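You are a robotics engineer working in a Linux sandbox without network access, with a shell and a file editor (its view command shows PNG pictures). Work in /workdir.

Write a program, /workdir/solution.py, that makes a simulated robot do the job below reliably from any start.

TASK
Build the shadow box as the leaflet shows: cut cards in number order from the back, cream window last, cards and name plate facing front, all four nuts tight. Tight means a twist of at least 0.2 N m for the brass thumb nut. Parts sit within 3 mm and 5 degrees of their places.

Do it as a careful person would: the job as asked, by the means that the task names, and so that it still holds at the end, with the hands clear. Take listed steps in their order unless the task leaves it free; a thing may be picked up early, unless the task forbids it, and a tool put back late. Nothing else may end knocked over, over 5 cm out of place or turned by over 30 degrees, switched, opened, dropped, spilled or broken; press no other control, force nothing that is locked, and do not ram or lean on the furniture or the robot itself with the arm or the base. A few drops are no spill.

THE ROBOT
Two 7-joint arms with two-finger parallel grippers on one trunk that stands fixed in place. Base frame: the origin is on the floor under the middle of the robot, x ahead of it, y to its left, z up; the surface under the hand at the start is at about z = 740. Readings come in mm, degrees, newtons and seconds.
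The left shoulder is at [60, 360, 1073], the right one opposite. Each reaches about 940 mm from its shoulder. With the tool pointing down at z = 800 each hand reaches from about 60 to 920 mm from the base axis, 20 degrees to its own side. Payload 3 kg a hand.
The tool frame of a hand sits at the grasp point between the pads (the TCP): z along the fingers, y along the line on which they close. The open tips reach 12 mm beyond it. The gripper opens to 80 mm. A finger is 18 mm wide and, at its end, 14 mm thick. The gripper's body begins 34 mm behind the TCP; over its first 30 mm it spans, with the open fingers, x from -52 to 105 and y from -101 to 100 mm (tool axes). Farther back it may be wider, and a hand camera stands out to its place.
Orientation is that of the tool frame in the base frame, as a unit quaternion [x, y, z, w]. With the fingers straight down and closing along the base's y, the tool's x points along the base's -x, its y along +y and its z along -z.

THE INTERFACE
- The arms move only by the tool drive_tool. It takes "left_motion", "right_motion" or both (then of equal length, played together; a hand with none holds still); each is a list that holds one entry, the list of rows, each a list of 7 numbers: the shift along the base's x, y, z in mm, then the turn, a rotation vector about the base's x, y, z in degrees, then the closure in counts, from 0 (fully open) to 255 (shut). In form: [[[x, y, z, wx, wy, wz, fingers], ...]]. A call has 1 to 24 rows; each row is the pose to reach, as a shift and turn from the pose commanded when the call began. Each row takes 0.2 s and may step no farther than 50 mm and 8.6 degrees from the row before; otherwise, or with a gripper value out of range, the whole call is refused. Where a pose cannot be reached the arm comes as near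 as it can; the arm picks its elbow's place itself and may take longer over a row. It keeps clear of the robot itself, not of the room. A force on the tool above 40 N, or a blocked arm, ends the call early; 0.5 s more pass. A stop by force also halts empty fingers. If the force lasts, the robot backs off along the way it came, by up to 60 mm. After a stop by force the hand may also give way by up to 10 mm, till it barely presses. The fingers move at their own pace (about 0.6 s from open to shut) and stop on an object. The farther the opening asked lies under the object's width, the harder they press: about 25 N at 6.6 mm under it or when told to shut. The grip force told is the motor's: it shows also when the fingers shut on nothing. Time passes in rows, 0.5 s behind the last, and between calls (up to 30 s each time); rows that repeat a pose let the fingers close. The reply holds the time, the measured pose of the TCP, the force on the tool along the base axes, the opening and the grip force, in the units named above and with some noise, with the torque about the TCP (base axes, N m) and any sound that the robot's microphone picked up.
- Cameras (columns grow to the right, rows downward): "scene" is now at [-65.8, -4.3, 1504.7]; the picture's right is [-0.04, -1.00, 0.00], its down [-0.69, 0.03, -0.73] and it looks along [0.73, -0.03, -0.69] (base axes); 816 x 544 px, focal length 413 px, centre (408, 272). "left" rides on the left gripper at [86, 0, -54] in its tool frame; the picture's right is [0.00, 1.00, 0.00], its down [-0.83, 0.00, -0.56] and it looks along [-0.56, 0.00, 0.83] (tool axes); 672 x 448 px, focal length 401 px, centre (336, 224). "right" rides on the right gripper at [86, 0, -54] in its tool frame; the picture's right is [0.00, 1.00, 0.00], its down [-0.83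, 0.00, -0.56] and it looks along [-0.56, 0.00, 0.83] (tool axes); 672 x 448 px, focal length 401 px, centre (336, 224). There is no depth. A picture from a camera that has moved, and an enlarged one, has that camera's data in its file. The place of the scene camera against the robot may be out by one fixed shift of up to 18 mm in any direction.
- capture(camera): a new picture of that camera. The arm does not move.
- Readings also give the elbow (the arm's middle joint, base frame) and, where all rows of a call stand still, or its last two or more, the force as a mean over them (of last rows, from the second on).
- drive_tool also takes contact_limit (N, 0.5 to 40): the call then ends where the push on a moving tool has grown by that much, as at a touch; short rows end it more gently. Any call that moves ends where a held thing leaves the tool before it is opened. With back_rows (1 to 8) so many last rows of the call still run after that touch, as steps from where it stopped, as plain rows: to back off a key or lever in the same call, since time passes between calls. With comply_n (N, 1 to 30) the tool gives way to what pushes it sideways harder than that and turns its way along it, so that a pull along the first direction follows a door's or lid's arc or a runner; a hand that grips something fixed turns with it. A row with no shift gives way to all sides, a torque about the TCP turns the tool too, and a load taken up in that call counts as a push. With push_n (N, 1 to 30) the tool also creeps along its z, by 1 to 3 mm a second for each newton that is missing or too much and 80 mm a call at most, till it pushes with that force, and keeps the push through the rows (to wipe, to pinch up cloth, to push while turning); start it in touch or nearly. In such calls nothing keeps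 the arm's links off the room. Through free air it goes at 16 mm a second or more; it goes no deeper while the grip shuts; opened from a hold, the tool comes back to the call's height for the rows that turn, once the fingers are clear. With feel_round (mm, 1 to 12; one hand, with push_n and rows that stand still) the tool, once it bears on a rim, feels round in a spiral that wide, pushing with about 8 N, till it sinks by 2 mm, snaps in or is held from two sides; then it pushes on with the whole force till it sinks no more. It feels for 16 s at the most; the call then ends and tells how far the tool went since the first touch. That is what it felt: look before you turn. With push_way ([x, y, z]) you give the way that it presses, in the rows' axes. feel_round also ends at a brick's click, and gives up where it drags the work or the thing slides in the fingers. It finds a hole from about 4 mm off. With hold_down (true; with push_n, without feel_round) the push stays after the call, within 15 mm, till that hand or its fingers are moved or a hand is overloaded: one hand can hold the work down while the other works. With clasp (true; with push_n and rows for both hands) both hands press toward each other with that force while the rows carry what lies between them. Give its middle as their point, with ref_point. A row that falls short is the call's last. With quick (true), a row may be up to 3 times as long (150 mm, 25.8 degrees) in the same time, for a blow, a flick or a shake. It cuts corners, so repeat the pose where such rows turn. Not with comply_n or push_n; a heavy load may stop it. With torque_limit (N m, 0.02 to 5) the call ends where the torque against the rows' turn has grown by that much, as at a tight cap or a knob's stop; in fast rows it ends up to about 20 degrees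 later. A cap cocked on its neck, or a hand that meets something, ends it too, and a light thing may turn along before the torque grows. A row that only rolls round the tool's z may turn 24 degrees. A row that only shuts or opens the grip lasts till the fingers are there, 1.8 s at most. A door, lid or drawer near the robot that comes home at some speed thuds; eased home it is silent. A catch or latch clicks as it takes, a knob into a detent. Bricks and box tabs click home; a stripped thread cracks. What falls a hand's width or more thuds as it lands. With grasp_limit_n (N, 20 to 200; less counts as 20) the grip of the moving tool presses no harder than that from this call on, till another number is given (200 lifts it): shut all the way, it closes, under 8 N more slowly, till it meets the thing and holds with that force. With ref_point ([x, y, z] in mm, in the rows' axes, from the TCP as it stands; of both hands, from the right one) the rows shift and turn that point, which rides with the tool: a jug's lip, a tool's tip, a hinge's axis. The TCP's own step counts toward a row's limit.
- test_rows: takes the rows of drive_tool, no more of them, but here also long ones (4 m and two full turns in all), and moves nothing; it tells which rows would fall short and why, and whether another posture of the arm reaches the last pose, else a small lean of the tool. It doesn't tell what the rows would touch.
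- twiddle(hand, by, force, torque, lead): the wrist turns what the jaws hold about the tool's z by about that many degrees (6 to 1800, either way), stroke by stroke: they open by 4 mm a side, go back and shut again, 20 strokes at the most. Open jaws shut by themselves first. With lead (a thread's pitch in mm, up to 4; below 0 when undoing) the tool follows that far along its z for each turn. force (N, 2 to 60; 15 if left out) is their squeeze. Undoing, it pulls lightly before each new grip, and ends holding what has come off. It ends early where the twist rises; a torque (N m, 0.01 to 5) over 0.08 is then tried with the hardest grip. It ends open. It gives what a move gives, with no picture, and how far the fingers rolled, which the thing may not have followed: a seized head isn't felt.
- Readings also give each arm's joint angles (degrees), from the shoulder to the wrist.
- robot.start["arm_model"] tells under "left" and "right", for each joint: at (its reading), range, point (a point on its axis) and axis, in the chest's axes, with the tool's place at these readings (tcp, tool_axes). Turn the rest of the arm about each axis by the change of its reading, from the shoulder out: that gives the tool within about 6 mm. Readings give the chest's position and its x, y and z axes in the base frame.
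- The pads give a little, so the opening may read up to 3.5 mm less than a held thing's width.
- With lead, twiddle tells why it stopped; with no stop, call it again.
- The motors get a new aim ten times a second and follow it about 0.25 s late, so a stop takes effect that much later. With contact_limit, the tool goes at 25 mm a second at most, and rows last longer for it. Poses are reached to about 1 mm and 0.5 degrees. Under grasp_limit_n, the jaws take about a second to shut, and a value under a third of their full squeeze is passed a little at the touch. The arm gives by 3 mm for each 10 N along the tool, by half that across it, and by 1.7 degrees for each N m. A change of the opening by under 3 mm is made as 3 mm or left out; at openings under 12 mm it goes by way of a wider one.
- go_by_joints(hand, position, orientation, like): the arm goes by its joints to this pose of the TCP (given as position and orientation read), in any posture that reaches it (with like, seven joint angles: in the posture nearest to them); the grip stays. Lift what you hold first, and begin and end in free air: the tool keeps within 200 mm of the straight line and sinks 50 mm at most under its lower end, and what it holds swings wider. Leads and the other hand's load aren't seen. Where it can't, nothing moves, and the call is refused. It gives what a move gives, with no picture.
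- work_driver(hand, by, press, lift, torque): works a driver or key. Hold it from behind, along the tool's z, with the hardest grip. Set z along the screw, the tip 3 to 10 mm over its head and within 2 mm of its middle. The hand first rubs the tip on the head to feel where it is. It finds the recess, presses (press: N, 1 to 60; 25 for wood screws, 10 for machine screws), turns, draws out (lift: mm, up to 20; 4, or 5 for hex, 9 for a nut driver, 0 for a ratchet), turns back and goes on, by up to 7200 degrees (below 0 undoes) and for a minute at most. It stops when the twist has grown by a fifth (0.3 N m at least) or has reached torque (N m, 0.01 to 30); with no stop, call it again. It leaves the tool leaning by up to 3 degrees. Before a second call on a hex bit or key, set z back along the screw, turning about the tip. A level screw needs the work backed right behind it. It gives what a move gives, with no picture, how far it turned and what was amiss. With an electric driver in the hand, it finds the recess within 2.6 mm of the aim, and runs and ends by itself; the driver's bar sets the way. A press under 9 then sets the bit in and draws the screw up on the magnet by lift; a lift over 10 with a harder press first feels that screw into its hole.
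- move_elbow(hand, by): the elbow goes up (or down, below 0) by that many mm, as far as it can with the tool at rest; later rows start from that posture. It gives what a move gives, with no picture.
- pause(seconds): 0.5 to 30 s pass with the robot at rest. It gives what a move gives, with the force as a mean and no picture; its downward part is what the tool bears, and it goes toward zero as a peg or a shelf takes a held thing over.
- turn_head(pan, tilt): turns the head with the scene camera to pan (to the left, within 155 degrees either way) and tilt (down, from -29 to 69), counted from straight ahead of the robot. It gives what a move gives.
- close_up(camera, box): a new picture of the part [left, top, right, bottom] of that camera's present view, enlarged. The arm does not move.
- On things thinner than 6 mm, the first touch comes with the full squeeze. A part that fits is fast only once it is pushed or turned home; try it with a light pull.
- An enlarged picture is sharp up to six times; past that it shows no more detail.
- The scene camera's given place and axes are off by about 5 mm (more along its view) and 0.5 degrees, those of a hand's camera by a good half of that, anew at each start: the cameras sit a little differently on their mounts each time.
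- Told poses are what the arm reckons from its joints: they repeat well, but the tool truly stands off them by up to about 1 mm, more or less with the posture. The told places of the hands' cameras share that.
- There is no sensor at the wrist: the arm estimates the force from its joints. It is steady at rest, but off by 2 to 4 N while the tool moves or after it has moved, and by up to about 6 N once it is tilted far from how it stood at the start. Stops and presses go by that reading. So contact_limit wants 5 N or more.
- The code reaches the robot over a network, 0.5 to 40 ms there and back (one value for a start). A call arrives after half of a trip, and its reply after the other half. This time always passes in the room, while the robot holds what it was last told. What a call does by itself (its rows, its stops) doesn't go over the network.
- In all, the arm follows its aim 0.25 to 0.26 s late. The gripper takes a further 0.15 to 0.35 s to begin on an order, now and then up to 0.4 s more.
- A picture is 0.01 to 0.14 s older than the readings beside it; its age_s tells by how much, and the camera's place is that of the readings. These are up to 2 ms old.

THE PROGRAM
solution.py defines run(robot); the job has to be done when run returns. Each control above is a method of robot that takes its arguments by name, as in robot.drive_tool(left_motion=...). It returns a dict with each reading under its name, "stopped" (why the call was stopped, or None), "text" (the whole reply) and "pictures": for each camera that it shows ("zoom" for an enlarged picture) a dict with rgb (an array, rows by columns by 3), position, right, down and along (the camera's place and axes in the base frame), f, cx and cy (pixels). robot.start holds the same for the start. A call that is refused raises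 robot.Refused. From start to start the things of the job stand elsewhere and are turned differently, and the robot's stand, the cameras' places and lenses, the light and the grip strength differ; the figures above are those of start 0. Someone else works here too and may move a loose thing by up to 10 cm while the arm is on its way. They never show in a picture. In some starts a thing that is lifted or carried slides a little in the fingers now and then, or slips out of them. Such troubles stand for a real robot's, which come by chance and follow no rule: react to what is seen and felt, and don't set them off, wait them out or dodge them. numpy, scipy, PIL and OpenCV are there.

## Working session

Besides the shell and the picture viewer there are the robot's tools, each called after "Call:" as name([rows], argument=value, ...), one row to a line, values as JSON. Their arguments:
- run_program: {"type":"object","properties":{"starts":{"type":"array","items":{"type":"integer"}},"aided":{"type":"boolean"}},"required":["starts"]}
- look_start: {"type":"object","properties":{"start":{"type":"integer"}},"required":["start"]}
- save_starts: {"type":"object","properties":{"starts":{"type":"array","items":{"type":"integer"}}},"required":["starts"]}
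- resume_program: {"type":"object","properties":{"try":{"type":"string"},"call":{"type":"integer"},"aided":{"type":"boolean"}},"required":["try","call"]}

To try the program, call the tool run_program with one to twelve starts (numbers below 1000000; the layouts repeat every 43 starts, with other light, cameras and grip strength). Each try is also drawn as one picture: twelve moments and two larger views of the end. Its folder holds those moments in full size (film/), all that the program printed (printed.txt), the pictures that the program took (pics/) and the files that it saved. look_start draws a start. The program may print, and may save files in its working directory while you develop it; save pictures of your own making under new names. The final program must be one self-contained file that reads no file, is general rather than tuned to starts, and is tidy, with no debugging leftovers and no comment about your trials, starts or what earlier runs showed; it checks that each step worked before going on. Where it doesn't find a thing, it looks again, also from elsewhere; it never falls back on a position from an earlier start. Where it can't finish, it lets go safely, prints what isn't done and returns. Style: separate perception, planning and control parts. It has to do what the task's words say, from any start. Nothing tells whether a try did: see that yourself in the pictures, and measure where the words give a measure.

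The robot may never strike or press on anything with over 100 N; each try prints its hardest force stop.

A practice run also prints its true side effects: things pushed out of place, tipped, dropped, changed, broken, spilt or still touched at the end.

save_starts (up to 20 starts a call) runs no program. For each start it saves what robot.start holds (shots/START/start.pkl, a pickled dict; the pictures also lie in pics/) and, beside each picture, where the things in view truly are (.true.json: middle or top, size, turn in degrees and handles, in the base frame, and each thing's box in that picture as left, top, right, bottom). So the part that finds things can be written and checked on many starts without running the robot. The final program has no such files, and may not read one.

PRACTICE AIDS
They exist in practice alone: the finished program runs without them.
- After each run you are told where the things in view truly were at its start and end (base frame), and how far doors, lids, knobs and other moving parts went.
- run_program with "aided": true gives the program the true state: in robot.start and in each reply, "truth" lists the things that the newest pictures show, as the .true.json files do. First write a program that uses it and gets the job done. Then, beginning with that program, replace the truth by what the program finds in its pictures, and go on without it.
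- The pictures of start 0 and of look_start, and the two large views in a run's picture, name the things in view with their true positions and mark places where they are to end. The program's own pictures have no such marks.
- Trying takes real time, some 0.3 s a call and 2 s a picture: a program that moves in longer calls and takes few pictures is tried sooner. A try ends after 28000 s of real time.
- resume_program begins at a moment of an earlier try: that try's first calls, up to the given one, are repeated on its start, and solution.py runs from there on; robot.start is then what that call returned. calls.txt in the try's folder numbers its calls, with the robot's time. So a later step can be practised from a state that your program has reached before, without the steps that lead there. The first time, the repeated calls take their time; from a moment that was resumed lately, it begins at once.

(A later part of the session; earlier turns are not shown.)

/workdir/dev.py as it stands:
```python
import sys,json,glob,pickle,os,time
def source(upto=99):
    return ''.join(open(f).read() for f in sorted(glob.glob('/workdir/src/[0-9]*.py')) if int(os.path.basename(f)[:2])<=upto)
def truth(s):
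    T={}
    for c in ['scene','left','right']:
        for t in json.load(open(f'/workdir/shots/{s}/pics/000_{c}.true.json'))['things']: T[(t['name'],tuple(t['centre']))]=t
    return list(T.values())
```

```bash
cd /workdir; ls; wc -l src/*.py; cat build.py
```

```text
__pycache__
build.py
d1.py
d2.py
d3.py
d4.py
d5.py
d6.py
d7.py
d8.py
d9.py
dev.py
dims.py
dims2.py
dims3.py
e1.py
e2.py
e3.py
ed.py
full.py
geo.py
harness.py
kin.py
knurl.py
knurl_dev.py
lib0.py
lib1.py
mont.py
off.py
p1.py
p2.py
p3.py
p4.py
pics
quick.py
runs
shots
solution.py
src
src_old1
start0
t1.py
t2.py
t3.py
t4.py
t_a.py
t_b.py
t_bot.py
t_c.py
t_c31.py
t_cal.py
t_cal2.py
t_col.py
t_disc.py
t_el.py
t_find.py
t_fing.py
t_m.py
t_np.py
t_sv.py
t_sv2.py
t_tr.py
t_tray.py
t_y.py
tab.py
   15 src/00_head.py
  151 src/10_geometry.py
  160 src/20_parts.py
  226 src/30_fitting.py
   86 src/40_finding.py
  274 src/50_bench.py
  311 src/60_planning.py
  195 src/70_control.py
  442 src/80_job.py
 1860 total
"""python3 build.py [script]: writes solution.py; with a script, a development build."""
import sys
from dev import source
text=source()
if len(sys.argv)>1:
    text+='\n'+open('/workdir/harness.py').read()+'\n'+open(sys.argv[1]).read()
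open('/workdir/solution.py','w').write(text)
compile(text,'solution.py','exec')
```

```bash
cd /workdir; cat src/00_head.py src/10_geometry.py src/20_parts.py
```

```text
"""Builds the paper-cut shadow box with two arms."""

import copy
import functools
import itertools
import math
from dataclasses import dataclass

import cv2
import numpy as np
from numpy.linalg import inv, norm
from scipy.ndimage import gaussian_filter1d
from scipy.optimize import linear_sum_assignment
from scipy.spatial.transform import Rotation

# ======================================================================================
# Geometry: poses are 4 x 4 matrices, lengths are mm and angles are degrees
# ======================================================================================


def twist(x=0.0, y=0.0, z=0.0, roll=0.0, pitch=0.0, yaw=0.0):
    """The pose made of a shift and a rotation vector."""
    pose = np.eye(4)
    pose[:3, :3] = Rotation.from_rotvec([roll, pitch, yaw], degrees=True).as_matrix()
    pose[:3, 3] = x, y, z
    return pose


def untwist(pose):
    """The shift and the rotation vector of a pose."""
    return np.r_[pose[:3, 3], Rotation.from_matrix(pose[:3, :3]).as_rotvec(degrees=True)]


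def apply(pose, points):
    return np.asarray(points, float) @ pose[:3, :3].T + pose[:3, 3]


def shifted(pose, x=0.0, y=0.0, z=0.0):
    """The pose moved along the robot's axes."""
    return twist(x, y, z) @ pose


def raised(pose, height):
    """The pose lifted to at least that height."""
    return shifted(pose, z=max(0.0, height - pose[2, 3]))


def heading(pose):
    return math.degrees(math.atan2(pose[1, 0], pose[0, 0]))


def upright(pose):
    """The pose with its place and heading, but without its tilt."""
    return twist(*pose[:3, 3], yaw=heading(pose))


def wrap(angle):
    return (angle + 180.0) % 360.0 - 180.0


def gap(a, b):
    """Distance and angle between two poses."""
    step = untwist(inv(a) @ b)
    return norm(step[:3]), norm(step[3:])


def between(a, b, step=None, count=None):
    """Poses on the straight way from `a` to `b`, `step` mm apart; a degree counts as 6 mm."""
    distance, angle = gap(a, b)
    count = count or max(1, math.ceil(max(distance, 6 * angle) / step))
    whole = untwist(inv(a) @ b)
    return [a @ twist(*whole * (i + 1) / count) for i in range(count)]


def unit(vectors):
    return vectors / np.maximum(norm(vectors, axis=-1, keepdims=True), 1e-9)


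class Shape:
    """Sample points on the edges of a thing, and the solid blocks that hide what is behind."""

    def __init__(self, spacing=3.0):
        self.spacing = spacing
        self.points = np.zeros((0, 3))
        self.tangents = np.zeros((0, 3))
        self.bulges = np.zeros(0)
        self.faces = np.zeros((0, 2, 3))
        self.blocks = []

    def _add(self, points, tangents, bulge=0.0, faces=0.0):
        self.points = np.vstack([self.points, points])
        self.tangents = np.vstack([self.tangents, np.broadcast_to(tangents, points.shape)])
        self.bulges = np.r_[self.bulges, np.broadcast_to(bulge, len(points))]
        self.faces = np.vstack([self.faces, np.broadcast_to(faces, (len(points), 2, 3))])
        return self

    def line(self, a, b, bulge=0.0, faces=0.0):
        a, b = np.array(a, float), np.array(b, float)
        count = max(1, round(norm(b - a) / self.spacing))
        along = (np.arange(count) + 0.5) / count
        return self._add(a + along[:, None] * (b - a), unit(b - a), bulge, faces)

    def rim(self, a, b, outward, thickness):
        """A stretch of a thin sheet's rim in the y-z plane; it shows only as an outline."""
        for side in (-1, 1):
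            x = side * thickness / 2
            self.line((x, *a), (x, *b), faces=[(side, 0, 0), (0, *outward)])
        return self

    def path(self, *corners):
        for a, b in zip(corners, corners[1:]):
            self.line(a, b)
        return self

    def rectangle(self, xs, ys, z):
        (x0, x1), (y0, y1) = xs, ys
        return self.path((x0, y0, z), (x1, y0, z), (x1, y1, z), (x0, y1, z), (x0, y0, z))

    def ring(self, x, y, z, radius, count=16, underside=False):
        """A level circle; the rim of an underside shows only as an outline."""
        angle = np.arange(count) * 2 * np.pi / count
        cos, sin, zero = np.cos(angle), np.sin(angle), np.zeros(count)
        outward, down = np.c_[cos, sin, zero], np.c_[zero, zero, zero - 1]
        return self._add(outward * radius + (x, y, z), np.c_[-sin, cos, zero],
                         faces=np.stack([outward, down], axis=1) * underside)

    def post(self, x, y, zs, radius):
        """The two outlines of an upright cylinder, which depend on the point of view."""
        for bulge in (radius, -radius):
            self.line((x, y, zs[0]), (x, y, zs[1]), bulge)
        return self

    def solid(self, xs, ys, zs):
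        self.blocks.append((np.eye(4), np.array([xs, ys, zs], float).T))
        return self

    def slab(self, xs, ys, zs):
        """A solid block with its top and upright edges."""
        for x, y in itertools.product(xs, ys):
            self.line((x, y, zs[0]), (x, y, zs[1]))
        return self.rectangle(xs, ys, zs[1]).solid(xs, ys, zs)

    def include(self, other, pose):
        self.blocks += [(pose @ frame, bounds) for frame, bounds in other.blocks]
        turn = pose[:3, :3].T
        return self._add(apply(pose, other.points), other.tangents @ turn, other.bulges,
                         other.faces @ turn)


class Body:
    """A pose being estimated: `expected` is the guess and `slack` its spread in six axes."""

    def __init__(self, shape, pose, slack=None):
        self.shape = shape
        self.pose = self.expected = pose
        self.slack = None if slack is None else np.array(slack, float)

    def expect(self, pose, slack):
        self.pose = self.expected = pose
        self.slack = np.array(slack, float)
        return self

    def blocks(self):
        return [(self.pose @ frame, bounds) for frame, bounds in self.shape.blocks]


# ======================================================================================
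# The kit: each shape has x to the back, y to the left and its origin at the bottom
# ======================================================================================

TABLE_Z = 740.0
TABLE = Body(Shape(), twist(z=TABLE_Z))
MAT_TOP = 2.1

RODS = [(62.0, 87.0), (62.0, -87.0), (-62.0, 87.0), (-62.0, -87.0)]
BASE_TOP = 22.0
ROD_TOP = 149.0
SIDE_HEIGHT = 112.0
SIDE_MIDDLE = -3.0
GROOVES = [55.0 - 11.0 * k for k in range(11)]
CARD_THICKNESS = 1.5
CARD_FACES = (-CARD_THICKNESS / 2, CARD_THICKNESS / 2)
CARD_EDGE = 77.0
CARD_SHOULDER = 98.5
CARD_HEIGHT = 110.6
NAME_HEIGHT = 22.0
PLATE_THICKNESS = 5.0
KNOB_TOP = 28.3
NUT_HEIGHT = 12.0
NUT_RADIUS = 12.9
RACK_TOP = 26.0
POCKET = twist(-1.5, -115.0, 12.0)

# The cards from the back: name, place of the numbered tab, and colour.
CARDS = [("blue card 1", 52, (70, 115, 165)), ("yellow card 2", 0, (170, 140, 35)),
         ("purple card 3", -52, (100, 70, 145)), ("teal card 4", 26, (25, 100, 105)),
         ("beige card 5", -26, (165, 150, 120)), ("brown card 6", 52, (70, 42, 28)),
         ("red card 7", 0, (150, 40, 35)), ("white card 8", -52, (175, 170, 165)),
         ("pink card 9", 26, (165, 85, 120)), ("green card 10", -26, (50, 115, 45)),
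         ("cream window", None, (170, 160, 140))]
CARD_NAMES = [name for name, _, _ in CARDS]

# Where the parts are kept in the rack and in the tray.
RACK_SLOTS = [twist(-119.9 + 23.63 * i, 0.0, 12.0, pitch=1.8) for i in range(len(CARDS))]
RACK_SIDE = POCKET @ twist(y=-SIDE_MIDDLE)
TRAY_SIDE = twist(-48.0, -134.0, 18.0, yaw=180)
TRAY_PLATE = twist(z=30.0)
TRAY_NAME = twist(-153.5, 0.0, 18.3)
TRAY_NUTS = [twist(-103.8, y, 18.3) for y in (66.0, 20.0, -26.0, -72.0)]

# Where they go on the base.
BOX_SIDES = [twist(0.0, 87.0, BASE_TOP), twist(0.0, -87.0, BASE_TOP, yaw=180)]
BOX_CARDS = [twist(x, 0.0, BASE_TOP) for x in GROOVES]
BOX_NAME = twist(-84.0, 0.0, 14.7)
BOX_PLATE = twist(z=BASE_TOP + SIDE_HEIGHT)
BOX_NUTS = [twist(x, y, BASE_TOP + SIDE_HEIGHT + PLATE_THICKNESS) for x, y in RODS]


def pads_shape():
    """The black pads of the fully open fingers, in the tool frame."""
    shape = Shape(0.8)
    for side in (1, -1):
        shape.path((9, side * 40.3, 9.3), (9, side * 49.3, 9.3), (9, side * 49.5, -4.9),
                   (-4, side * 49, -5))
    return shape


def gripper_shape(opening):
    """Boxes round the fingers, palm, wrist and camera, in the tool frame."""
    shape = Shape().solid((-28, 28), (-104, 104), (-105, -34))
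    shape.solid((-50, 50), (-50, 50), (-280, -100)).solid((25, 110), (-20, 20), (-100, -30))
    for ys in ((opening / 2, opening / 2 + 18), (-opening / 2 - 18, -opening / 2)):
        shape.solid((-10, 10), ys, (-40, 12))
    return shape


def board_shape(xs, ys, top):
    return Shape(5).slab(xs, ys, (MAT_TOP, top)).rectangle(xs, ys, MAT_TOP)


def base_shape():
    shape = board_shape((-96, 80), (-103, 103), BASE_TOP)
    for x, y in RODS:
        shape.post(x, y, (BASE_TOP + 2, ROD_TOP - 1), 3).ring(x, y, ROD_TOP, 2, 8)
    return shape.include(Shape(3).rectangle((-87, -81), (-37, 37), BASE_TOP), np.eye(4))


def side_shape():
    top = SIDE_HEIGHT
    shape = Shape(3).solid((-75, 75), (-9, 9), (0, top)).solid((-75, 75), (-15, 0), (0, top - 8))
    shape.path((-59, -15, top), (-75, -15, top), (-75, 9, top), (75, 9, top), (75, -15, top),
               (59, -15, top))
    shape.path((-75, -15, 0), (-75, 9, 0), (75, 9, 0), (75, -15, 0))
    for x, y in itertools.product((-75, 75), (-15, 9)):
        shape.line((x, y, 0), (x, y, top))
    for x in (-62, 62):
        shape.ring(x, 0, top, 3.5)
    for x in GROOVES:
        shape.path((x - 4, -15, top), (x - 4, -9, top), (x + 4, -9, top), (x + 4, -15, top))
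    return shape


def crest_shape(tab):
    """The top edge of a card, with its tab."""
    shape, low, high = Shape(2), CARD_SHOULDER, CARD_HEIGHT
    if tab is None:
        return shape.rim((-CARD_EDGE, high), (CARD_EDGE, high), (0, 1), CARD_THICKNESS)
    shape.rim((tab - 8, high), (tab + 8, high), (0, 1), CARD_THICKNESS)
    for side in (-1, 1):
        y = tab + 11 * side
        shape.rim((y, low), (side * CARD_EDGE, low), (0, 1), CARD_THICKNESS)
        shape.rim((y, low + 1), (y, high - 2), (side, 0), CARD_THICKNESS)
    return shape.solid(CARD_FACES, (tab - 11, tab + 11), (low - 1, high))


def card_shape(tab):
    shape = crest_shape(tab)
    height = CARD_HEIGHT if tab is None else CARD_SHOULDER
    for side in (-1, 1):
        shape.rim((side * CARD_EDGE, 0), (side * CARD_EDGE, height), (side, 0), CARD_THICKNESS)
    shape.rim((-CARD_EDGE, 0), (CARD_EDGE, 0), (0, -1), CARD_THICKNESS)
    return shape.solid(CARD_FACES, (-CARD_EDGE, CARD_EDGE), (0, height))


def name_shape():
    xs, top = (-1.6, 1.6), NAME_HEIGHT
    shape = Shape(2).solid(xs, (-35, 35), (0, top)).rectangle(xs, (-35, 35), top)
    for x in xs:
        shape.path((x, -35, top), (x, -35, 2), (x, -33, 0), (x, 33, 0), (x, 35, 2), (x, 35, top))
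    return shape


def plate_shape():
    shape = Shape(6)
    for z in (0, PLATE_THICKNESS):
        shape.rectangle((-75, 75), (-96, 96), z)
    for x, y in RODS:
        shape.ring(x, y, PLATE_THICKNESS, 3.5, 12)
    shape.ring(0, 0, KNOB_TOP, 9, 32).ring(0, 0, KNOB_TOP - 2, 11, 32).post(0, 0, (16, 26), 11)
    return shape.solid((-7.5, 7.5), (-7.5, 7.5), (PLATE_THICKNESS, KNOB_TOP))


def nut_shape():
    shape = Shape(1.5).ring(0, 0, NUT_HEIGHT, 12.2, 32).ring(0, 0, NUT_HEIGHT, 3.3, 12)
    shape.ring(0, 0, 3.7, NUT_RADIUS, 32, underside=True).post(0, 0, (4, 11), NUT_RADIUS)
    return shape.solid((-8, 8), (-8, 8), (3, NUT_HEIGHT))


def rack_shape():
    shape = board_shape((-133, 130), (-137, 93.5), RACK_TOP)
    slots = Shape(12)
    for slot, wall in itertools.product(RACK_SLOTS, (-1.2, 1.2)):
        slots.line((slot[0, 3] + wall, -75, RACK_TOP), (slot[0, 3] + wall, 75, RACK_TOP))
    return shape.include(slots, np.eye(4)).rectangle((-77.4, 74.5), (-127.5, -102), RACK_TOP)


def tray_shape():
    shape = board_shape((-180, 84), (-153, 109), 18)
    for y in (-50, 50):
        shape.rectangle((-70, 70), (y - 4.8, y + 4.8), 30)
    for x, y in [seat[:2, 3] for seat in TRAY_NUTS] + [(-62, 87)]:
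        shape.post(x, y, (19, 27), 2)
    shape.slab((-160, -146), (-41, 41), (18, 26))
    return shape.solid((-129, 33), (-149, -113), (18, 30))
```

```bash
cd /workdir; cat src/30_fitting.py src/40_finding.py
```

```text
# ======================================================================================
# Perception, part 1: fitting the edges of known shapes to pictures
# ======================================================================================

ORIENTATIONS = 12
EDGE_THRESHOLD = 2.5


class View:
    """A picture, the told pose of its camera and the corrections to that pose."""

    def __init__(self, picture, mount, sway, blocks):
        self.image = picture["rgb"].astype(np.float32)
        self.focal = float(picture["f"])
        self.centre = np.array([picture["cx"], picture["cy"]], float) - 0.5
        axes = np.column_stack([picture["right"], picture["down"], picture["along"]])
        self.told = np.eye(4)
        self.told[:3, :3] = Rotation.from_matrix(axes).as_matrix()
        self.told[:3, 3] = picture["position"]
        self.mount = mount
        self.sway = Body(None, np.eye(4), sway)
        self.blocks = blocks

    @property
    def pose(self):
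        return self.told @ self.sway.pose @ self.mount.pose

    def pixels(self, local):
        return self.focal * local[..., :2] / np.maximum(local[..., 2:], 1.0) + self.centre

    def project(self, points):
        return self.pixels(apply(inv(self.pose), points))

    def contains(self, pixels, margin=0.0):
        size = np.array(self.image.shape[1::-1]) - 1.0
        return np.all((pixels >= margin) & (pixels <= size - margin), axis=-1)

    def sample(self, pixels):
        """Colours at a 2-d array of pixel positions."""
        pixels = np.ascontiguousarray(pixels, np.float32)
        return cv2.remap(self.image, pixels, None, cv2.INTER_LINEAR,
                         borderMode=cv2.BORDER_REPLICATE)

    def unhidden(self, points, bodies):
        """Which points no block of the robot or of the bodies hides."""
        eye = self.pose[:3, 3]
        clear = np.ones(len(points), bool)
        for frame, bounds in self.blocks + [b for body in bodies for b in body.blocks()]:
            back = inv(frame)
            start = apply(back, eye)
            way = apply(back, points) - start
            way[np.abs(way) < 1e-9] = 1e-9
            low, high = (bounds[0] + 0.2 - start) / way, (bounds[1] - 0.2 - start) / way
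            enter = np.minimum(low, high).max(axis=1)
            leave = np.maximum(low, high).min(axis=1)
            clear &= ~((enter < leave) & (enter < 1.0) & (enter > 0.0))
        return clear

    def edge_maps(self):
        """For each orientation, how much every pixel looks like an edge (0 to 1)."""
        smooth = cv2.GaussianBlur(self.image, (0, 0), 0.7)
        dx = cv2.Sobel(smooth, cv2.CV_32F, 1, 0) / 8
        dy = cv2.Sobel(smooth, cv2.CV_32F, 0, 1) / 8
        xx, xy, yy = (dx * dx).sum(2), (dx * dy).sum(2), (dy * dy).sum(2)
        maps = []
        for angle in np.arange(ORIENTATIONS) * math.pi / ORIENTATIONS:
            cos, sin = math.cos(angle), math.sin(angle)
            across = np.maximum(cos * cos * xx + 2 * cos * sin * xy + sin * sin * yy, 0)
            along = np.maximum(xx + yy - across, 0)
            strength = np.maximum(np.sqrt(across) - 2 * np.sqrt(along) - 1, 0)
            maps.append(strength / (strength + 5))
        return maps


class Outline:
    """The visible edge samples of one body in one view, and the picture's edges near them."""

    def __init__(self, view, body, scene):
        self.view, self.body = view, body
        shape, relative = body.shape, inv(view.pose) @ body.pose
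        rays = shape.points - inv(relative)[:3, 3]
        sideways = unit(np.cross(shape.tangents, rays))
        points = shape.points + shape.bulges[:, None] * sideways
        local = apply(relative, points)
        keep = (local[:, 2] > 20) & view.contains(view.pixels(local), 4)
        keep &= np.einsum("ijk,ik->ij", shape.faces, rays).prod(axis=1) <= 0
        others = [body] + [other for other in scene if other is not body]
        keep[keep] = view.unhidden(apply(body.pose, points[keep]), others)
        self.points = points[keep]
        self.normals = unit((sideways[keep] @ relative[:3, :3].T)[:, :2])
        self.pixels = view.pixels(local[keep])
        self.scale = view.focal / np.median(local[keep, 2]) if keep.any() else 1.0
        self.targets = self.pixels
        self.found = np.zeros(len(self.points), bool)

    def search(self, reach):
        """Looks across each sample for the nearest clear edge within `reach` mm."""
        if not len(self.points):
            return self
        self.reach = float(np.clip(reach * self.scale, 2.0, 40.0))
        half = math.ceil(self.reach) + 2
        offsets = np.arange(-half, half + 0.01, 0.5)
        tangents = self.normals[:, ::-1] * (1, -1)
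        line = self.pixels[:, None] + offsets[None, :, None] * self.normals[:, None]
        profile = np.mean([self.view.sample(line + step * tangents[:, None])
                           for step in (-2, -1, 0, 1, 2)], axis=0)
        slope = norm(gaussian_filter1d(profile, 1.4, axis=1, order=1), axis=2) * 2
        left, mid, right = slope[:, :-2], slope[:, 1:-1], slope[:, 2:]
        peak = (mid > left) & (mid >= right) & (mid > EDGE_THRESHOLD)
        peak &= np.abs(offsets[1:-1]) <= self.reach
        nearness = np.exp(-0.5 * (offsets[1:-1] / (0.6 * self.reach)) ** 2)
        best = np.argmax(peak * np.sqrt(np.minimum(mid, 20)) * nearness, axis=1)
        pick = np.arange(len(best)), best
        bend = np.minimum(left[pick] - 2 * mid[pick] + right[pick], -1e-6)
        place = offsets[1:-1][best] + np.clip(0.25 * (left[pick] - right[pick]) / bend, -0.5, 0.5)
        self.targets = self.pixels + place[:, None] * self.normals
        self.found = peak[pick]
        return self

    def linearise(self):
        """Pixel misfits, and their change with twists of the body and of the camera."""
        relative = inv(self.view.pose) @ self.body.pose
        local = apply(relative, self.points)
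        misfit = ((self.view.pixels(local) - self.targets) * self.normals).sum(1)
        depth = local[:, 2:]
        lean = (self.normals * local[:, :2]).sum(1, keepdims=True) / depth
        slope = np.c_[self.normals, -lean] * self.view.focal / depth
        own = slope @ relative[:3, :3]
        by_body = np.c_[own, np.radians(np.cross(self.points, own))]
        by_camera = -np.c_[slope, np.radians(np.cross(local, slope))]
        return misfit, by_body, by_camera

    def matched(self, tolerance=0.5):
        """Which samples have an edge of the picture within `tolerance` mm."""
        if not len(self.points):
            return self.found
        return self.found & (np.abs(self.linearise()[0]) < max(0.9, tolerance * self.scale))


def solve_step(outlines, unknowns):
    """One robust Gauss-Newton step on the poses of the unknowns."""
    slot = {id(unknown): 6 * i for i, unknown in enumerate(unknowns)}
    stiffness = np.concatenate([1 / np.maximum(u.slack, 1e-3) ** 2 for u in unknowns])
    strain = np.concatenate([untwist(inv(u.expected) @ u.pose) for u in unknowns])
    normal, pull = np.diag(stiffness), -stiffness * strain
    for outline in outlines:
        if not outline.found.any():
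            continue
        misfit, by_body, by_camera = outline.linearise()
        cutoff = max(1.2, 0.8 * outline.reach)
        weight = outline.found * np.maximum(1 - (misfit / cutoff) ** 2, 0) ** 2
        weight /= (0.3 + 0.25 * cutoff) ** 2
        rows = np.zeros((len(misfit), len(pull)))
        for unknown, part in ((outline.body, by_body), (outline.view.mount, by_camera),
                              (outline.view.sway, by_camera)):
            if id(unknown) in slot:
                rows[:, slot[id(unknown)]:slot[id(unknown)] + 6] = part
        normal += rows.T @ (rows * weight[:, None])
        pull -= rows.T @ (weight * misfit)
    for unknown, step in zip(unknowns, np.linalg.solve(normal, pull).reshape(-1, 6)):
        unknown.pose = unknown.pose @ twist(*step)


def fit(views, bodies, scene=(), also=(), reaches=(2.5, 1.5, 0.9, 0.6, 0.5), known=()):
    """Refines the bodies' poses (and the unknowns in `also`) until their edges fit the views.

    `known` holds further pairs of a view and a body whose pose is certain. Gives for each body
    the share of its visible samples that lie on edges of the pictures.
    """
    scene = list(bodies) + [body for body in scene if body not in bodies]
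    unknowns = list(bodies) + list(also)
    for reach in reaches:
        outlines = [Outline(view, body, scene).search(reach) for view in views for body in bodies]
        outlines += [Outline(view, body, ()).search(reach) for view, body in known]
        for _ in range(3):
            solve_step(outlines, unknowns)
    return [matched_share([o for o in outlines if o.body is body]) for body in bodies]


def matched_share(outlines, tolerance=0.5):
    matched = np.concatenate([outline.matched(tolerance) for outline in outlines])
    return matched.sum() / max(len(matched), 20)


def support(views, body, scene=(), tolerance=0.5):
    """The share of a body's visible samples on edges of the pictures, as it stands."""
    outlines = [Outline(view, body, scene).search(2 * tolerance) for view in views]
    return matched_share(outlines, tolerance)


def snap(views, body, spans, step, scene=(), taken=()):
    """Moves a body to the best pose on a grid of twists, `step` mm apart at its rim.

    Places near the points in `taken` are ruled out.
    """
    radius = norm(body.shape.points, axis=1).max()
    steps = [step] * 3 + [math.degrees(step / radius)] * 3
    ranges = [np.arange(-math.ceil(span / size), math.ceil(span / size) + 1) * size
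              for span, size in zip(spans, steps)]
    grid = np.array(list(itertools.product(*ranges)))
    turns = Rotation.from_rotvec(grid[:, 3:], degrees=True).as_matrix()
    score = -0.02 * norm(grid / np.maximum(spans, 1e-6), axis=1) ** 2
    for point in taken:
        score -= 10 * (norm(apply(body.pose, grid[:, :3]) - point, axis=1) < radius)
    for view in views:
        outline = Outline(view, body, scene)
        if len(outline.points) < 10:
            continue
        chosen = np.linspace(0, len(outline.points) - 1, min(250, len(outline.points))).astype(int)
        angles = np.arctan2(outline.normals[chosen, 1], outline.normals[chosen, 0])
        bins = np.round(angles / np.pi * ORIENTATIONS).astype(int) % ORIENTATIONS
        width = 2 * int(0.4 * step * outline.scale) + 1
        maps = np.array([cv2.blur(cv2.dilate(m, np.ones((width, width))), (width, width))
                         for m in view.edge_maps])
        relative = inv(view.pose) @ body.pose
        for first in range(0, len(grid), 4000):
            part = slice(first, first + 4000)
            moved = outline.points[chosen] @ turns[part].transpose(0, 2, 1) + grid[part, None, :3]
            pixels = np.round(view.pixels(apply(relative, moved))).astype(int)
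            columns = np.clip(pixels[..., 0], 0, maps.shape[2] - 1)
            rows = np.clip(pixels[..., 1], 0, maps.shape[1] - 1)
            score[part] += maps[bins, rows, columns].sum(1) / 250
    body.pose = body.pose @ twist(*grid[np.argmax(score)])


# ======================================================================================
# Perception, part 2: finding the kit on the cutting mat
# ======================================================================================

MAT, DARK_WOOD, LIGHT_WOOD = (70, 102, 88), (102, 71, 52), (160, 117, 73)
MAP_CELL = 4.0
MAP_XS, MAP_YS = np.arange(200, 1150, MAP_CELL), np.arange(-900, 700, MAP_CELL)

# How a fixture looks from above: colour, weight, and the patch's extent in x and y.
FOOTPRINTS = {
    "tray": [(LIGHT_WOOD, 2.0, (-192, -80), (-110, 105)), (MAT, 1.0, (-222, -202), (-150, 105)),
             (LIGHT_WOOD, 0.5, (-80, 80), (-105, 105)), (LIGHT_WOOD, -0.5, (-180, 0), (115, 130)),
             (MAT, 0.5, (-190, -140), (-175, -155))],
    "base": [(DARK_WOOD, 2.0, (-96, 80), (-103, 103)), (DARK_WOOD, -2.4, (-116, 100), (-123, 123)),
             (DARK_WOOD, 1.8, (-100, 84), (-107, 107))],
    "rack": [(LIGHT_WOOD, 1.0, (-150, -118), (-135, 92)), (MAT, 1.0, (-178, -158), (-135, 92)),
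             (MAT, -1.5, (-118, 130), (-135, 92)), (MAT, 0.5, (-150, -70), (100, 125)),
             (MAT, 0.3, (-150, -110), (-160, -142)), (LIGHT_WOOD, 0.3, (-118, -70), (-135, -85))],
}


def likeness(colours, reference):
    """How alike colours are (0 to 1); brightness counts less than hue."""
    ratio = np.log((np.asarray(colours, float) + 8) / (np.asarray(reference, float) + 8))
    brightness = ratio.mean(axis=-1)
    hue = norm(ratio - brightness[..., None], axis=-1)
    return np.exp(-0.5 * ((brightness / 0.3) ** 2 + (hue / 0.16) ** 2))


class TableMap:
    """The table as seen from above, with colours balanced on the green mat."""

    def __init__(self, view):
        xs, ys = np.meshgrid(MAP_XS, MAP_YS, indexing="ij")
        pixels = view.project(np.dstack([xs, ys, np.full(xs.shape, TABLE_Z + 20)]))
        colours = view.sample(pixels)
        self.free = view.contains(pixels)
        green = self.free & (colours[..., 1] > 1.15 * colours[..., 0])
        self.balance = MAT / np.median(colours[green], axis=0) if green.any() else np.ones(3)
        self.colours = colours * self.balance

    @staticmethod
    def cells(pose, xs, ys, origin):
        corners = apply(pose, [(x, y, 0) for x, y in zip(np.repeat(xs, 2), ys + ys[::-1])])
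        return np.round((corners[:, 1::-1] - origin) / MAP_CELL).astype(np.int32)

    def find(self, name, yaws):
        """The pose at which a fixture's footprint fits best; its area is then struck out."""
        patches, half = FOOTPRINTS[name], 70
        layers = {colour: (likeness(self.colours, colour) * self.free).astype(np.float32)
                  for colour, *_ in patches}
        best, pose = -np.inf, None
        for yaw in yaws:
            score = 0.0
            for colour, weight, xs, ys in patches:
                kernel = np.zeros((2 * half + 1,) * 2, np.float32)
                cv2.fillConvexPoly(kernel, self.cells(twist(yaw=yaw), xs, ys, -half * MAP_CELL), 1)
                score += weight * cv2.filter2D(layers[colour], -1, kernel / kernel.sum(),
                                               borderType=cv2.BORDER_CONSTANT)
            row, column = np.unravel_index(np.argmax(score), score.shape)
            if score[row, column] > best:
                best, pose = score[row, column], twist(MAP_XS[row], MAP_YS[column], TABLE_Z, yaw=yaw)
        taken = np.zeros(self.free.shape, np.uint8)
        cv2.fillConvexPoly(taken, self.cells(pose, *patches[0][2:], (MAP_YS[0], MAP_XS[0])), 1)
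        self.free &= taken == 0
        return pose


def identify_cards(views, rack, balance):
    """For each card, the number of the rack's slot that holds it, told by tab and colour."""
    view = views[0]
    tabs = {tab for _, tab, _ in CARDS}
    evidence = np.zeros((len(CARDS), len(RACK_SLOTS)))
    for slot, seat in enumerate(RACK_SLOTS):
        crests = {tab: Body(crest_shape(tab), rack.pose @ seat,
                            (0.3, 0.5, 0.2, 0.1, 1.5, 0.2)) for tab in tabs}
        shares = {tab: fit(views, [crest], reaches=(2.5, 1.2, 0.6))[0]
                  for tab, crest in crests.items()}
        bar = np.array([[(-0.75, y, CARD_SHOULDER - 3) for y in range(-70, 71, 4)]])
        pixels = view.project(apply(crests[max(shares, key=shares.get)].pose, bar))
        colour = np.median(view.sample(pixels)[0], axis=0) * balance
        for card, (_, tab, paint) in enumerate(CARDS):
            evidence[card, slot] = 3 * shares[tab] + likeness(colour, paint) ** 0.25
    return linear_sum_assignment(evidence, maximize=True)[1]
```

```bash
cd /workdir; cat src/50_bench.py
```

```text
# ======================================================================================
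# Perception, part 3: the cameras, and what is known about the bench
# ======================================================================================

# How far a thing may be from where it is expected: x, y, z, roll, pitch, yaw.
ON_TABLE = (3.0, 3.0, 0.1, 0.02, 0.02, 2.0)
ANYWHERE = (30.0, 30.0, 0.05, 0.02, 0.02, 3.0)
SEATED = (0.6, 0.6, 0.4, 0.25, 0.25, 0.4)
LEANING = (0.3, 0.6, 0.1, 0.04, 2.0, 0.1)
ON_PEG = (1.2, 1.2, 0.5, 0.2, 0.2, 0.01)
JUST_PLACED = (0.6, 0.6, 1.5, 0.4, 0.4, 0.4)

SEEN, WELL_SEEN, CLEARLY_SEEN = 0.5, 0.65, 0.92


def on_table(pose):
    return twist(pose[0, 3], pose[1, 3], TABLE_Z, yaw=heading(pose))


class Thing(Body):
    """A body in a holder (the table, a fixture or a hand), within `play` of its `seat` there."""

    def __init__(self, name, shape, holder, seat, play):
        super().__init__(shape, None)
        self.name = name
        self.store = holder, seat, play
        self.lost = False
        self.put(holder, seat, play)

    def put(self, holder, seat, play):
        self.holder, self.seat, self.play = holder, seat, play
        self.relative = seat
        self.predict()

    def predict(self):
        self.expect(self.holder.pose @ self.seat, self.play)
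        self.pose = self.holder.pose @ self.relative

    def lose(self):
        """Notes that the thing has left its holder, somewhere near its last pose."""
        self.lost = True
        self.put(TABLE, inv(TABLE.pose) @ self.pose, self.play)

    def keep(self):
        """Takes the present pose as the newest measurement."""
        if self.play is ON_TABLE:
            self.put(TABLE, inv(TABLE.pose) @ on_table(self.pose), self.play)
        self.relative = inv(self.holder.pose) @ self.pose


class Cameras:
    """Takes pictures, and holds each camera's correction to its told pose."""

    def __init__(self, arms):
        self.arms = arms
        self.mounts = {hand.name: Body(None, np.eye(4), (4, 4, 4, 0.4, 0.4, 0.4))
                       for hand in arms.hands}
        self.mounts["scene"] = Body(None, np.eye(4), (15, 15, 15, 0.6, 0.6, 0.6))
        self.wide = None
        self.on_hand = {}

    def _view(self, picture, camera):
        return View(picture, self.mounts[camera], (0.4, 0.4, 0.4, 0.04, 0.04, 0.04),
                    [block for hand in self.arms.hands for block in hand.blocks()])

    def _capture(self, camera):
        return self._view(self.arms.call("capture", camera=camera)["pictures"][camera], camera)

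    def overview(self, pan, tilt):
        self.arms.call("turn_head", pan=pan, tilt=tilt)
        self.arms.call("pause", seconds=0.5)
        self.wide = self._capture("scene")
        return self.wide

    def capture(self, hand):
        """A hand camera's picture, with the camera's place reckoned from that of the fingers."""
        view = self._capture(hand.name)
        on_hand = self.on_hand.setdefault(hand, inv(hand.pose) @ view.told)
        view.told[:3, 3] += hand.pose[:3, 3] - (view.told @ inv(on_hand))[:3, 3]
        return view

    def sight_pads(self, hand, views):
        """Pairs the views, set in the tool frame, with the open pads, and lines the camera up."""
        pads = Body(pads_shape(), np.eye(4))
        views = [copy.copy(view) for view in views]
        for view in views:
            view.told, view.sway, view.blocks = self.on_hand[hand], Body(None, np.eye(4)), []
        seen = Body(pads.shape, pads.pose)
        snap(views, seen, (9, 7, 9, 0, 0, 0), 0.8)
        view.mount.pose = inv(view.told) @ inv(seen.pose) @ view.pose
        return [(view, pads) for view in views]

    def zoom(self, points, margin=4.0):
        """The head camera's picture of just these points."""
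        size = np.array(self.wide.image.shape[1::-1], float)
        pixels = self.wide.project(points)
        low, high = pixels.min(axis=0) - margin, pixels.max(axis=0) + margin
        extent = size * np.clip(((high - low) / size).max(), 1 / 6, 1)
        corner = np.clip((low + high - extent) / 2, 0, size - extent)
        box = [int(round(value)) for value in (*corner, *(corner + extent))]
        reply = self.arms.call("close_up", camera="scene", box=box)
        return self._view(reply["pictures"]["zoom"], "scene")


class Bench:
    """The three fixtures and the parts, each with its holder."""

    def __init__(self):
        self.base = Thing("base", base_shape(), TABLE, np.eye(4), ON_TABLE)
        self.rack = Thing("rack", rack_shape(), TABLE, np.eye(4), ON_TABLE)
        self.tray = Thing("tray", tray_shape(), TABLE, np.eye(4), ON_TABLE)
        self.fixtures = [self.base, self.rack, self.tray]
        self.sides = [Thing("left side", side_shape(), self.rack, RACK_SIDE, SEATED),
                      Thing("right side", side_shape(), self.tray, TRAY_SIDE, SEATED)]
        self.cards = [Thing(name, card_shape(tab), self.rack, slot, LEANING)
                      for (name, tab, _), slot in zip(CARDS, RACK_SLOTS)]
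        self.name_plate = Thing("name plate", name_shape(), self.tray, TRAY_NAME, LEANING)
        self.top_plate = Thing("top plate", plate_shape(), self.tray, TRAY_PLATE, SEATED)
        self.nuts = [Thing(f"nut {i + 1}", nut_shape(), self.tray, seat, ON_PEG)
                     for i, seat in enumerate(TRAY_NUTS)]
        self.parts = self.sides + self.cards + [self.name_plate, self.top_plate] + self.nuts
        self.things = self.fixtures + self.parts

    def predict(self):
        for thing in self.things:
            thing.predict()

    def place(self, fixture, pose):
        fixture.put(TABLE, inv(TABLE.pose) @ pose, ON_TABLE)
        self.predict()

    def load(self, fixture):
        return [part for part in self.parts if part.holder is fixture]

    def assembly(self, fixture, leaning=True):
        """A fixture with its load as one body, and all the other things."""
        shape = Shape().include(fixture.shape, np.eye(4))
        load = [part for part in self.load(fixture) if leaning or part.play != LEANING]
        for part in load:
            shape.include(part.shape, part.relative)
        others = [thing for thing in self.things if thing is not fixture and thing not in load]
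        return Body(shape, fixture.pose, ON_TABLE), others

    def outline(self, *things):
        return np.vstack([apply(thing.pose, thing.shape.points) for thing in things])

    def track(self, fixture, views, reach=9.0, turn=3.0):
        """Looks for a fixture within `reach` mm and `turn` degrees; gives how well it fits."""
        self.predict()
        body, others = self.assembly(fixture, leaning=False)
        reaches = (2, 1.2, 0.7, 0.5)
        share, = fit(views, [body], others, (), reaches)
        if share < CLEARLY_SEEN:
            moved = Body(body.shape, fixture.pose)
            for step in (6.0, 1.5):
                if reach > 2 * step:
                    snap(views, moved, (reach, reach, 0, 0, 0, turn), step, others)
                    reach, turn = 1.5 * step, 0.5 * step
            if fit(views, [moved.expect(moved.pose, ON_TABLE)], others, (), reaches)[0] > share:
                body = moved
        share, = fit(views, [body], others, [view.sway for view in views], reaches[1:])
        if share >= SEEN:
            self.place(fixture, on_table(body.pose))
        return share

    def measure(self, things, views, mounts=(), known=()):
        """Refines the things' poses together; gives how well each one fits."""
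        self.predict()
        unknowns = [view.sway for view in views] + list(mounts)
        for _ in range(3):
            shares = fit(views, things, self.things, unknowns, known=known)
            moved = [self._second_look(thing, views, share) for thing, share in zip(things, shares)
                     if share < CLEARLY_SEEN and thing in self.parts]
            if not any(moved):
                break
        for thing, share in zip(things, shares):
            if share >= SEEN:
                thing.keep()
        self.predict()
        return shares

    def _second_look(self, part, views, share):
        """Searches all of a part's play for a pose that fits clearly better; tells if it found one."""
        other = Body(part.shape, part.expected)
        scene = [thing for thing in self.things if thing is not part]
        snap(views, other, [3 * play if play >= 1 else 0 for play in part.play], 1.0, scene)
        better, = fit(views, [other.expect(other.pose, part.play)], scene, (), (1.5, 0.9, 0.6, 0.5))
        if better > share + 0.04:
            part.pose = other.pose
        return part.pose is other.pose

    def search_seat(self, part, views, seat, height):
        """Looks for a part anywhere on its way down into a seat; gives how well it fits."""
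        others = [thing for thing in self.things if thing is not part]
        body = Body(part.shape, self.base.pose @ seat @ twist(z=height / 2))
        snap(views, body, (1, 1, height / 2, 0, 0, 0), 1.0, others)
        share, = fit(views, [body.expect(body.pose, (1, 1, 1.5, 2, 2, 1))], others)
        if share >= WELL_SEEN:
            part.put(self.base, inv(self.base.pose) @ body.pose, JUST_PLACED)
        return share

    def search_nut(self, nut, views, least=0.0):
        """Looks for a loose nut on the tray and on the mat round it; gives how well it fits."""
        others = [thing for thing in self.things if thing is not nut]
        taken = [other.pose[:3, 3] for other in self.nuts if other is not nut]
        found = []
        for holder, level in ((self.tray, TRAY_NUTS[0][2, 3]), (TABLE, MAT_TOP)):
            body = Body(nut.shape, twist(*nut.pose[:2, 3], TABLE_Z + level))
            snap(views, body, (120, 120, 0, 0, 0, 0), 1.5, (), taken)
            share, = fit(views, [body.expect(body.pose, ON_PEG)], others)
            found.append((share, holder, inv(holder.pose) @ body.pose))
        share, holder, seat = max(found, key=lambda entry: entry[0])
        if share >= max(SEEN, least + 0.04):
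            nut.put(holder, seat, ON_PEG)
        return share

    def discover(self, cameras, wide):
        """Finds the fixtures and sorts out the cards, in the head camera's own frame.

        Gives an enlarged view of each fixture, or None if one of them is not found.
        """
        table = TableMap(wide)
        self.place(self.tray, table.find("tray", range(-40, 41, 4)))
        self.place(self.base, table.find("base", range(-90, 90, 4)))
        self.place(self.rack, table.find("rack", range(-40, 41, 4)))
        views = [cameras.zoom(self.outline(fixture, *self.load(fixture)), 10)
                 for fixture in self.fixtures]
        rough = (4, 4, 15, 0.5, 0.5, 2)
        for fixture, view in zip(self.fixtures, views):
            starts = [fixture.pose]
            if fixture is self.base:
                starts.append(fixture.pose @ twist(-16, yaw=180))
            found = []
            for start in starts:
                self.place(fixture, start)
                body, others = self.assembly(fixture)
                snap([view], body, (21, 21, 18, 0, 0, 6), 3.0, others)
                share, = fit([view], [body.expect(body.pose, rough)], others, (), (4, 2.5, 1.5, 0.8))
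                found.append((share, body.pose))
            share, pose = max(found, key=lambda entry: entry[0])
            if share < SEEN:
                return None
            self.place(fixture, pose)
        slots = identify_cards(views[1:], self.rack, table.balance)
        for card, slot in zip(self.cards, slots):
            card.store = self.rack, RACK_SLOTS[slot], LEANING
            card.put(*card.store)
        return views

    def calibrate(self, head_views, hand_views, pads):
        """Fits the cameras' mounts and the fixtures together; gives the worst view's fit."""
        bodies = [self.assembly(fixture)[0] for fixture in self.fixtures]
        for body in bodies:
            body.expected, body.slack = on_table(body.pose), np.array(ANYWHERE)
        fit(head_views, bodies, (), [head_views[0].mount])
        layout = Shape()
        for body in bodies:
            layout.include(body.shape, inv(bodies[0].pose) @ body.pose)
        for view in hand_views:
            seen = Body(layout, bodies[0].pose)
            snap([view], seen, (39, 39, 6, 0, 0, 0), 3.0)
            fit([view], [seen.expect(seen.pose, (3, 3, 3, 0.6, 0.6, 0.6))], reaches=(3, 2, 1.2, 0.8))
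            view.sway.pose = inv(view.told) @ bodies[0].pose @ inv(seen.pose) @ view.told
        views = head_views + hand_views
        mounts = list({id(view.mount): view.mount for view in views}.values())
        fit(views, bodies, (), mounts + [view.sway for view in hand_views],
            (2, 1.5, 1, 0.7, 0.5), pads)
        for fixture, body in zip(self.fixtures, bodies):
            self.place(fixture, on_table(body.pose))
        self.measure(self.things, views, mounts, pads)
        return min(matched_share([Outline(view, thing, self.things).search(1.0)
                                  for thing in self.things]) for view in views)
```

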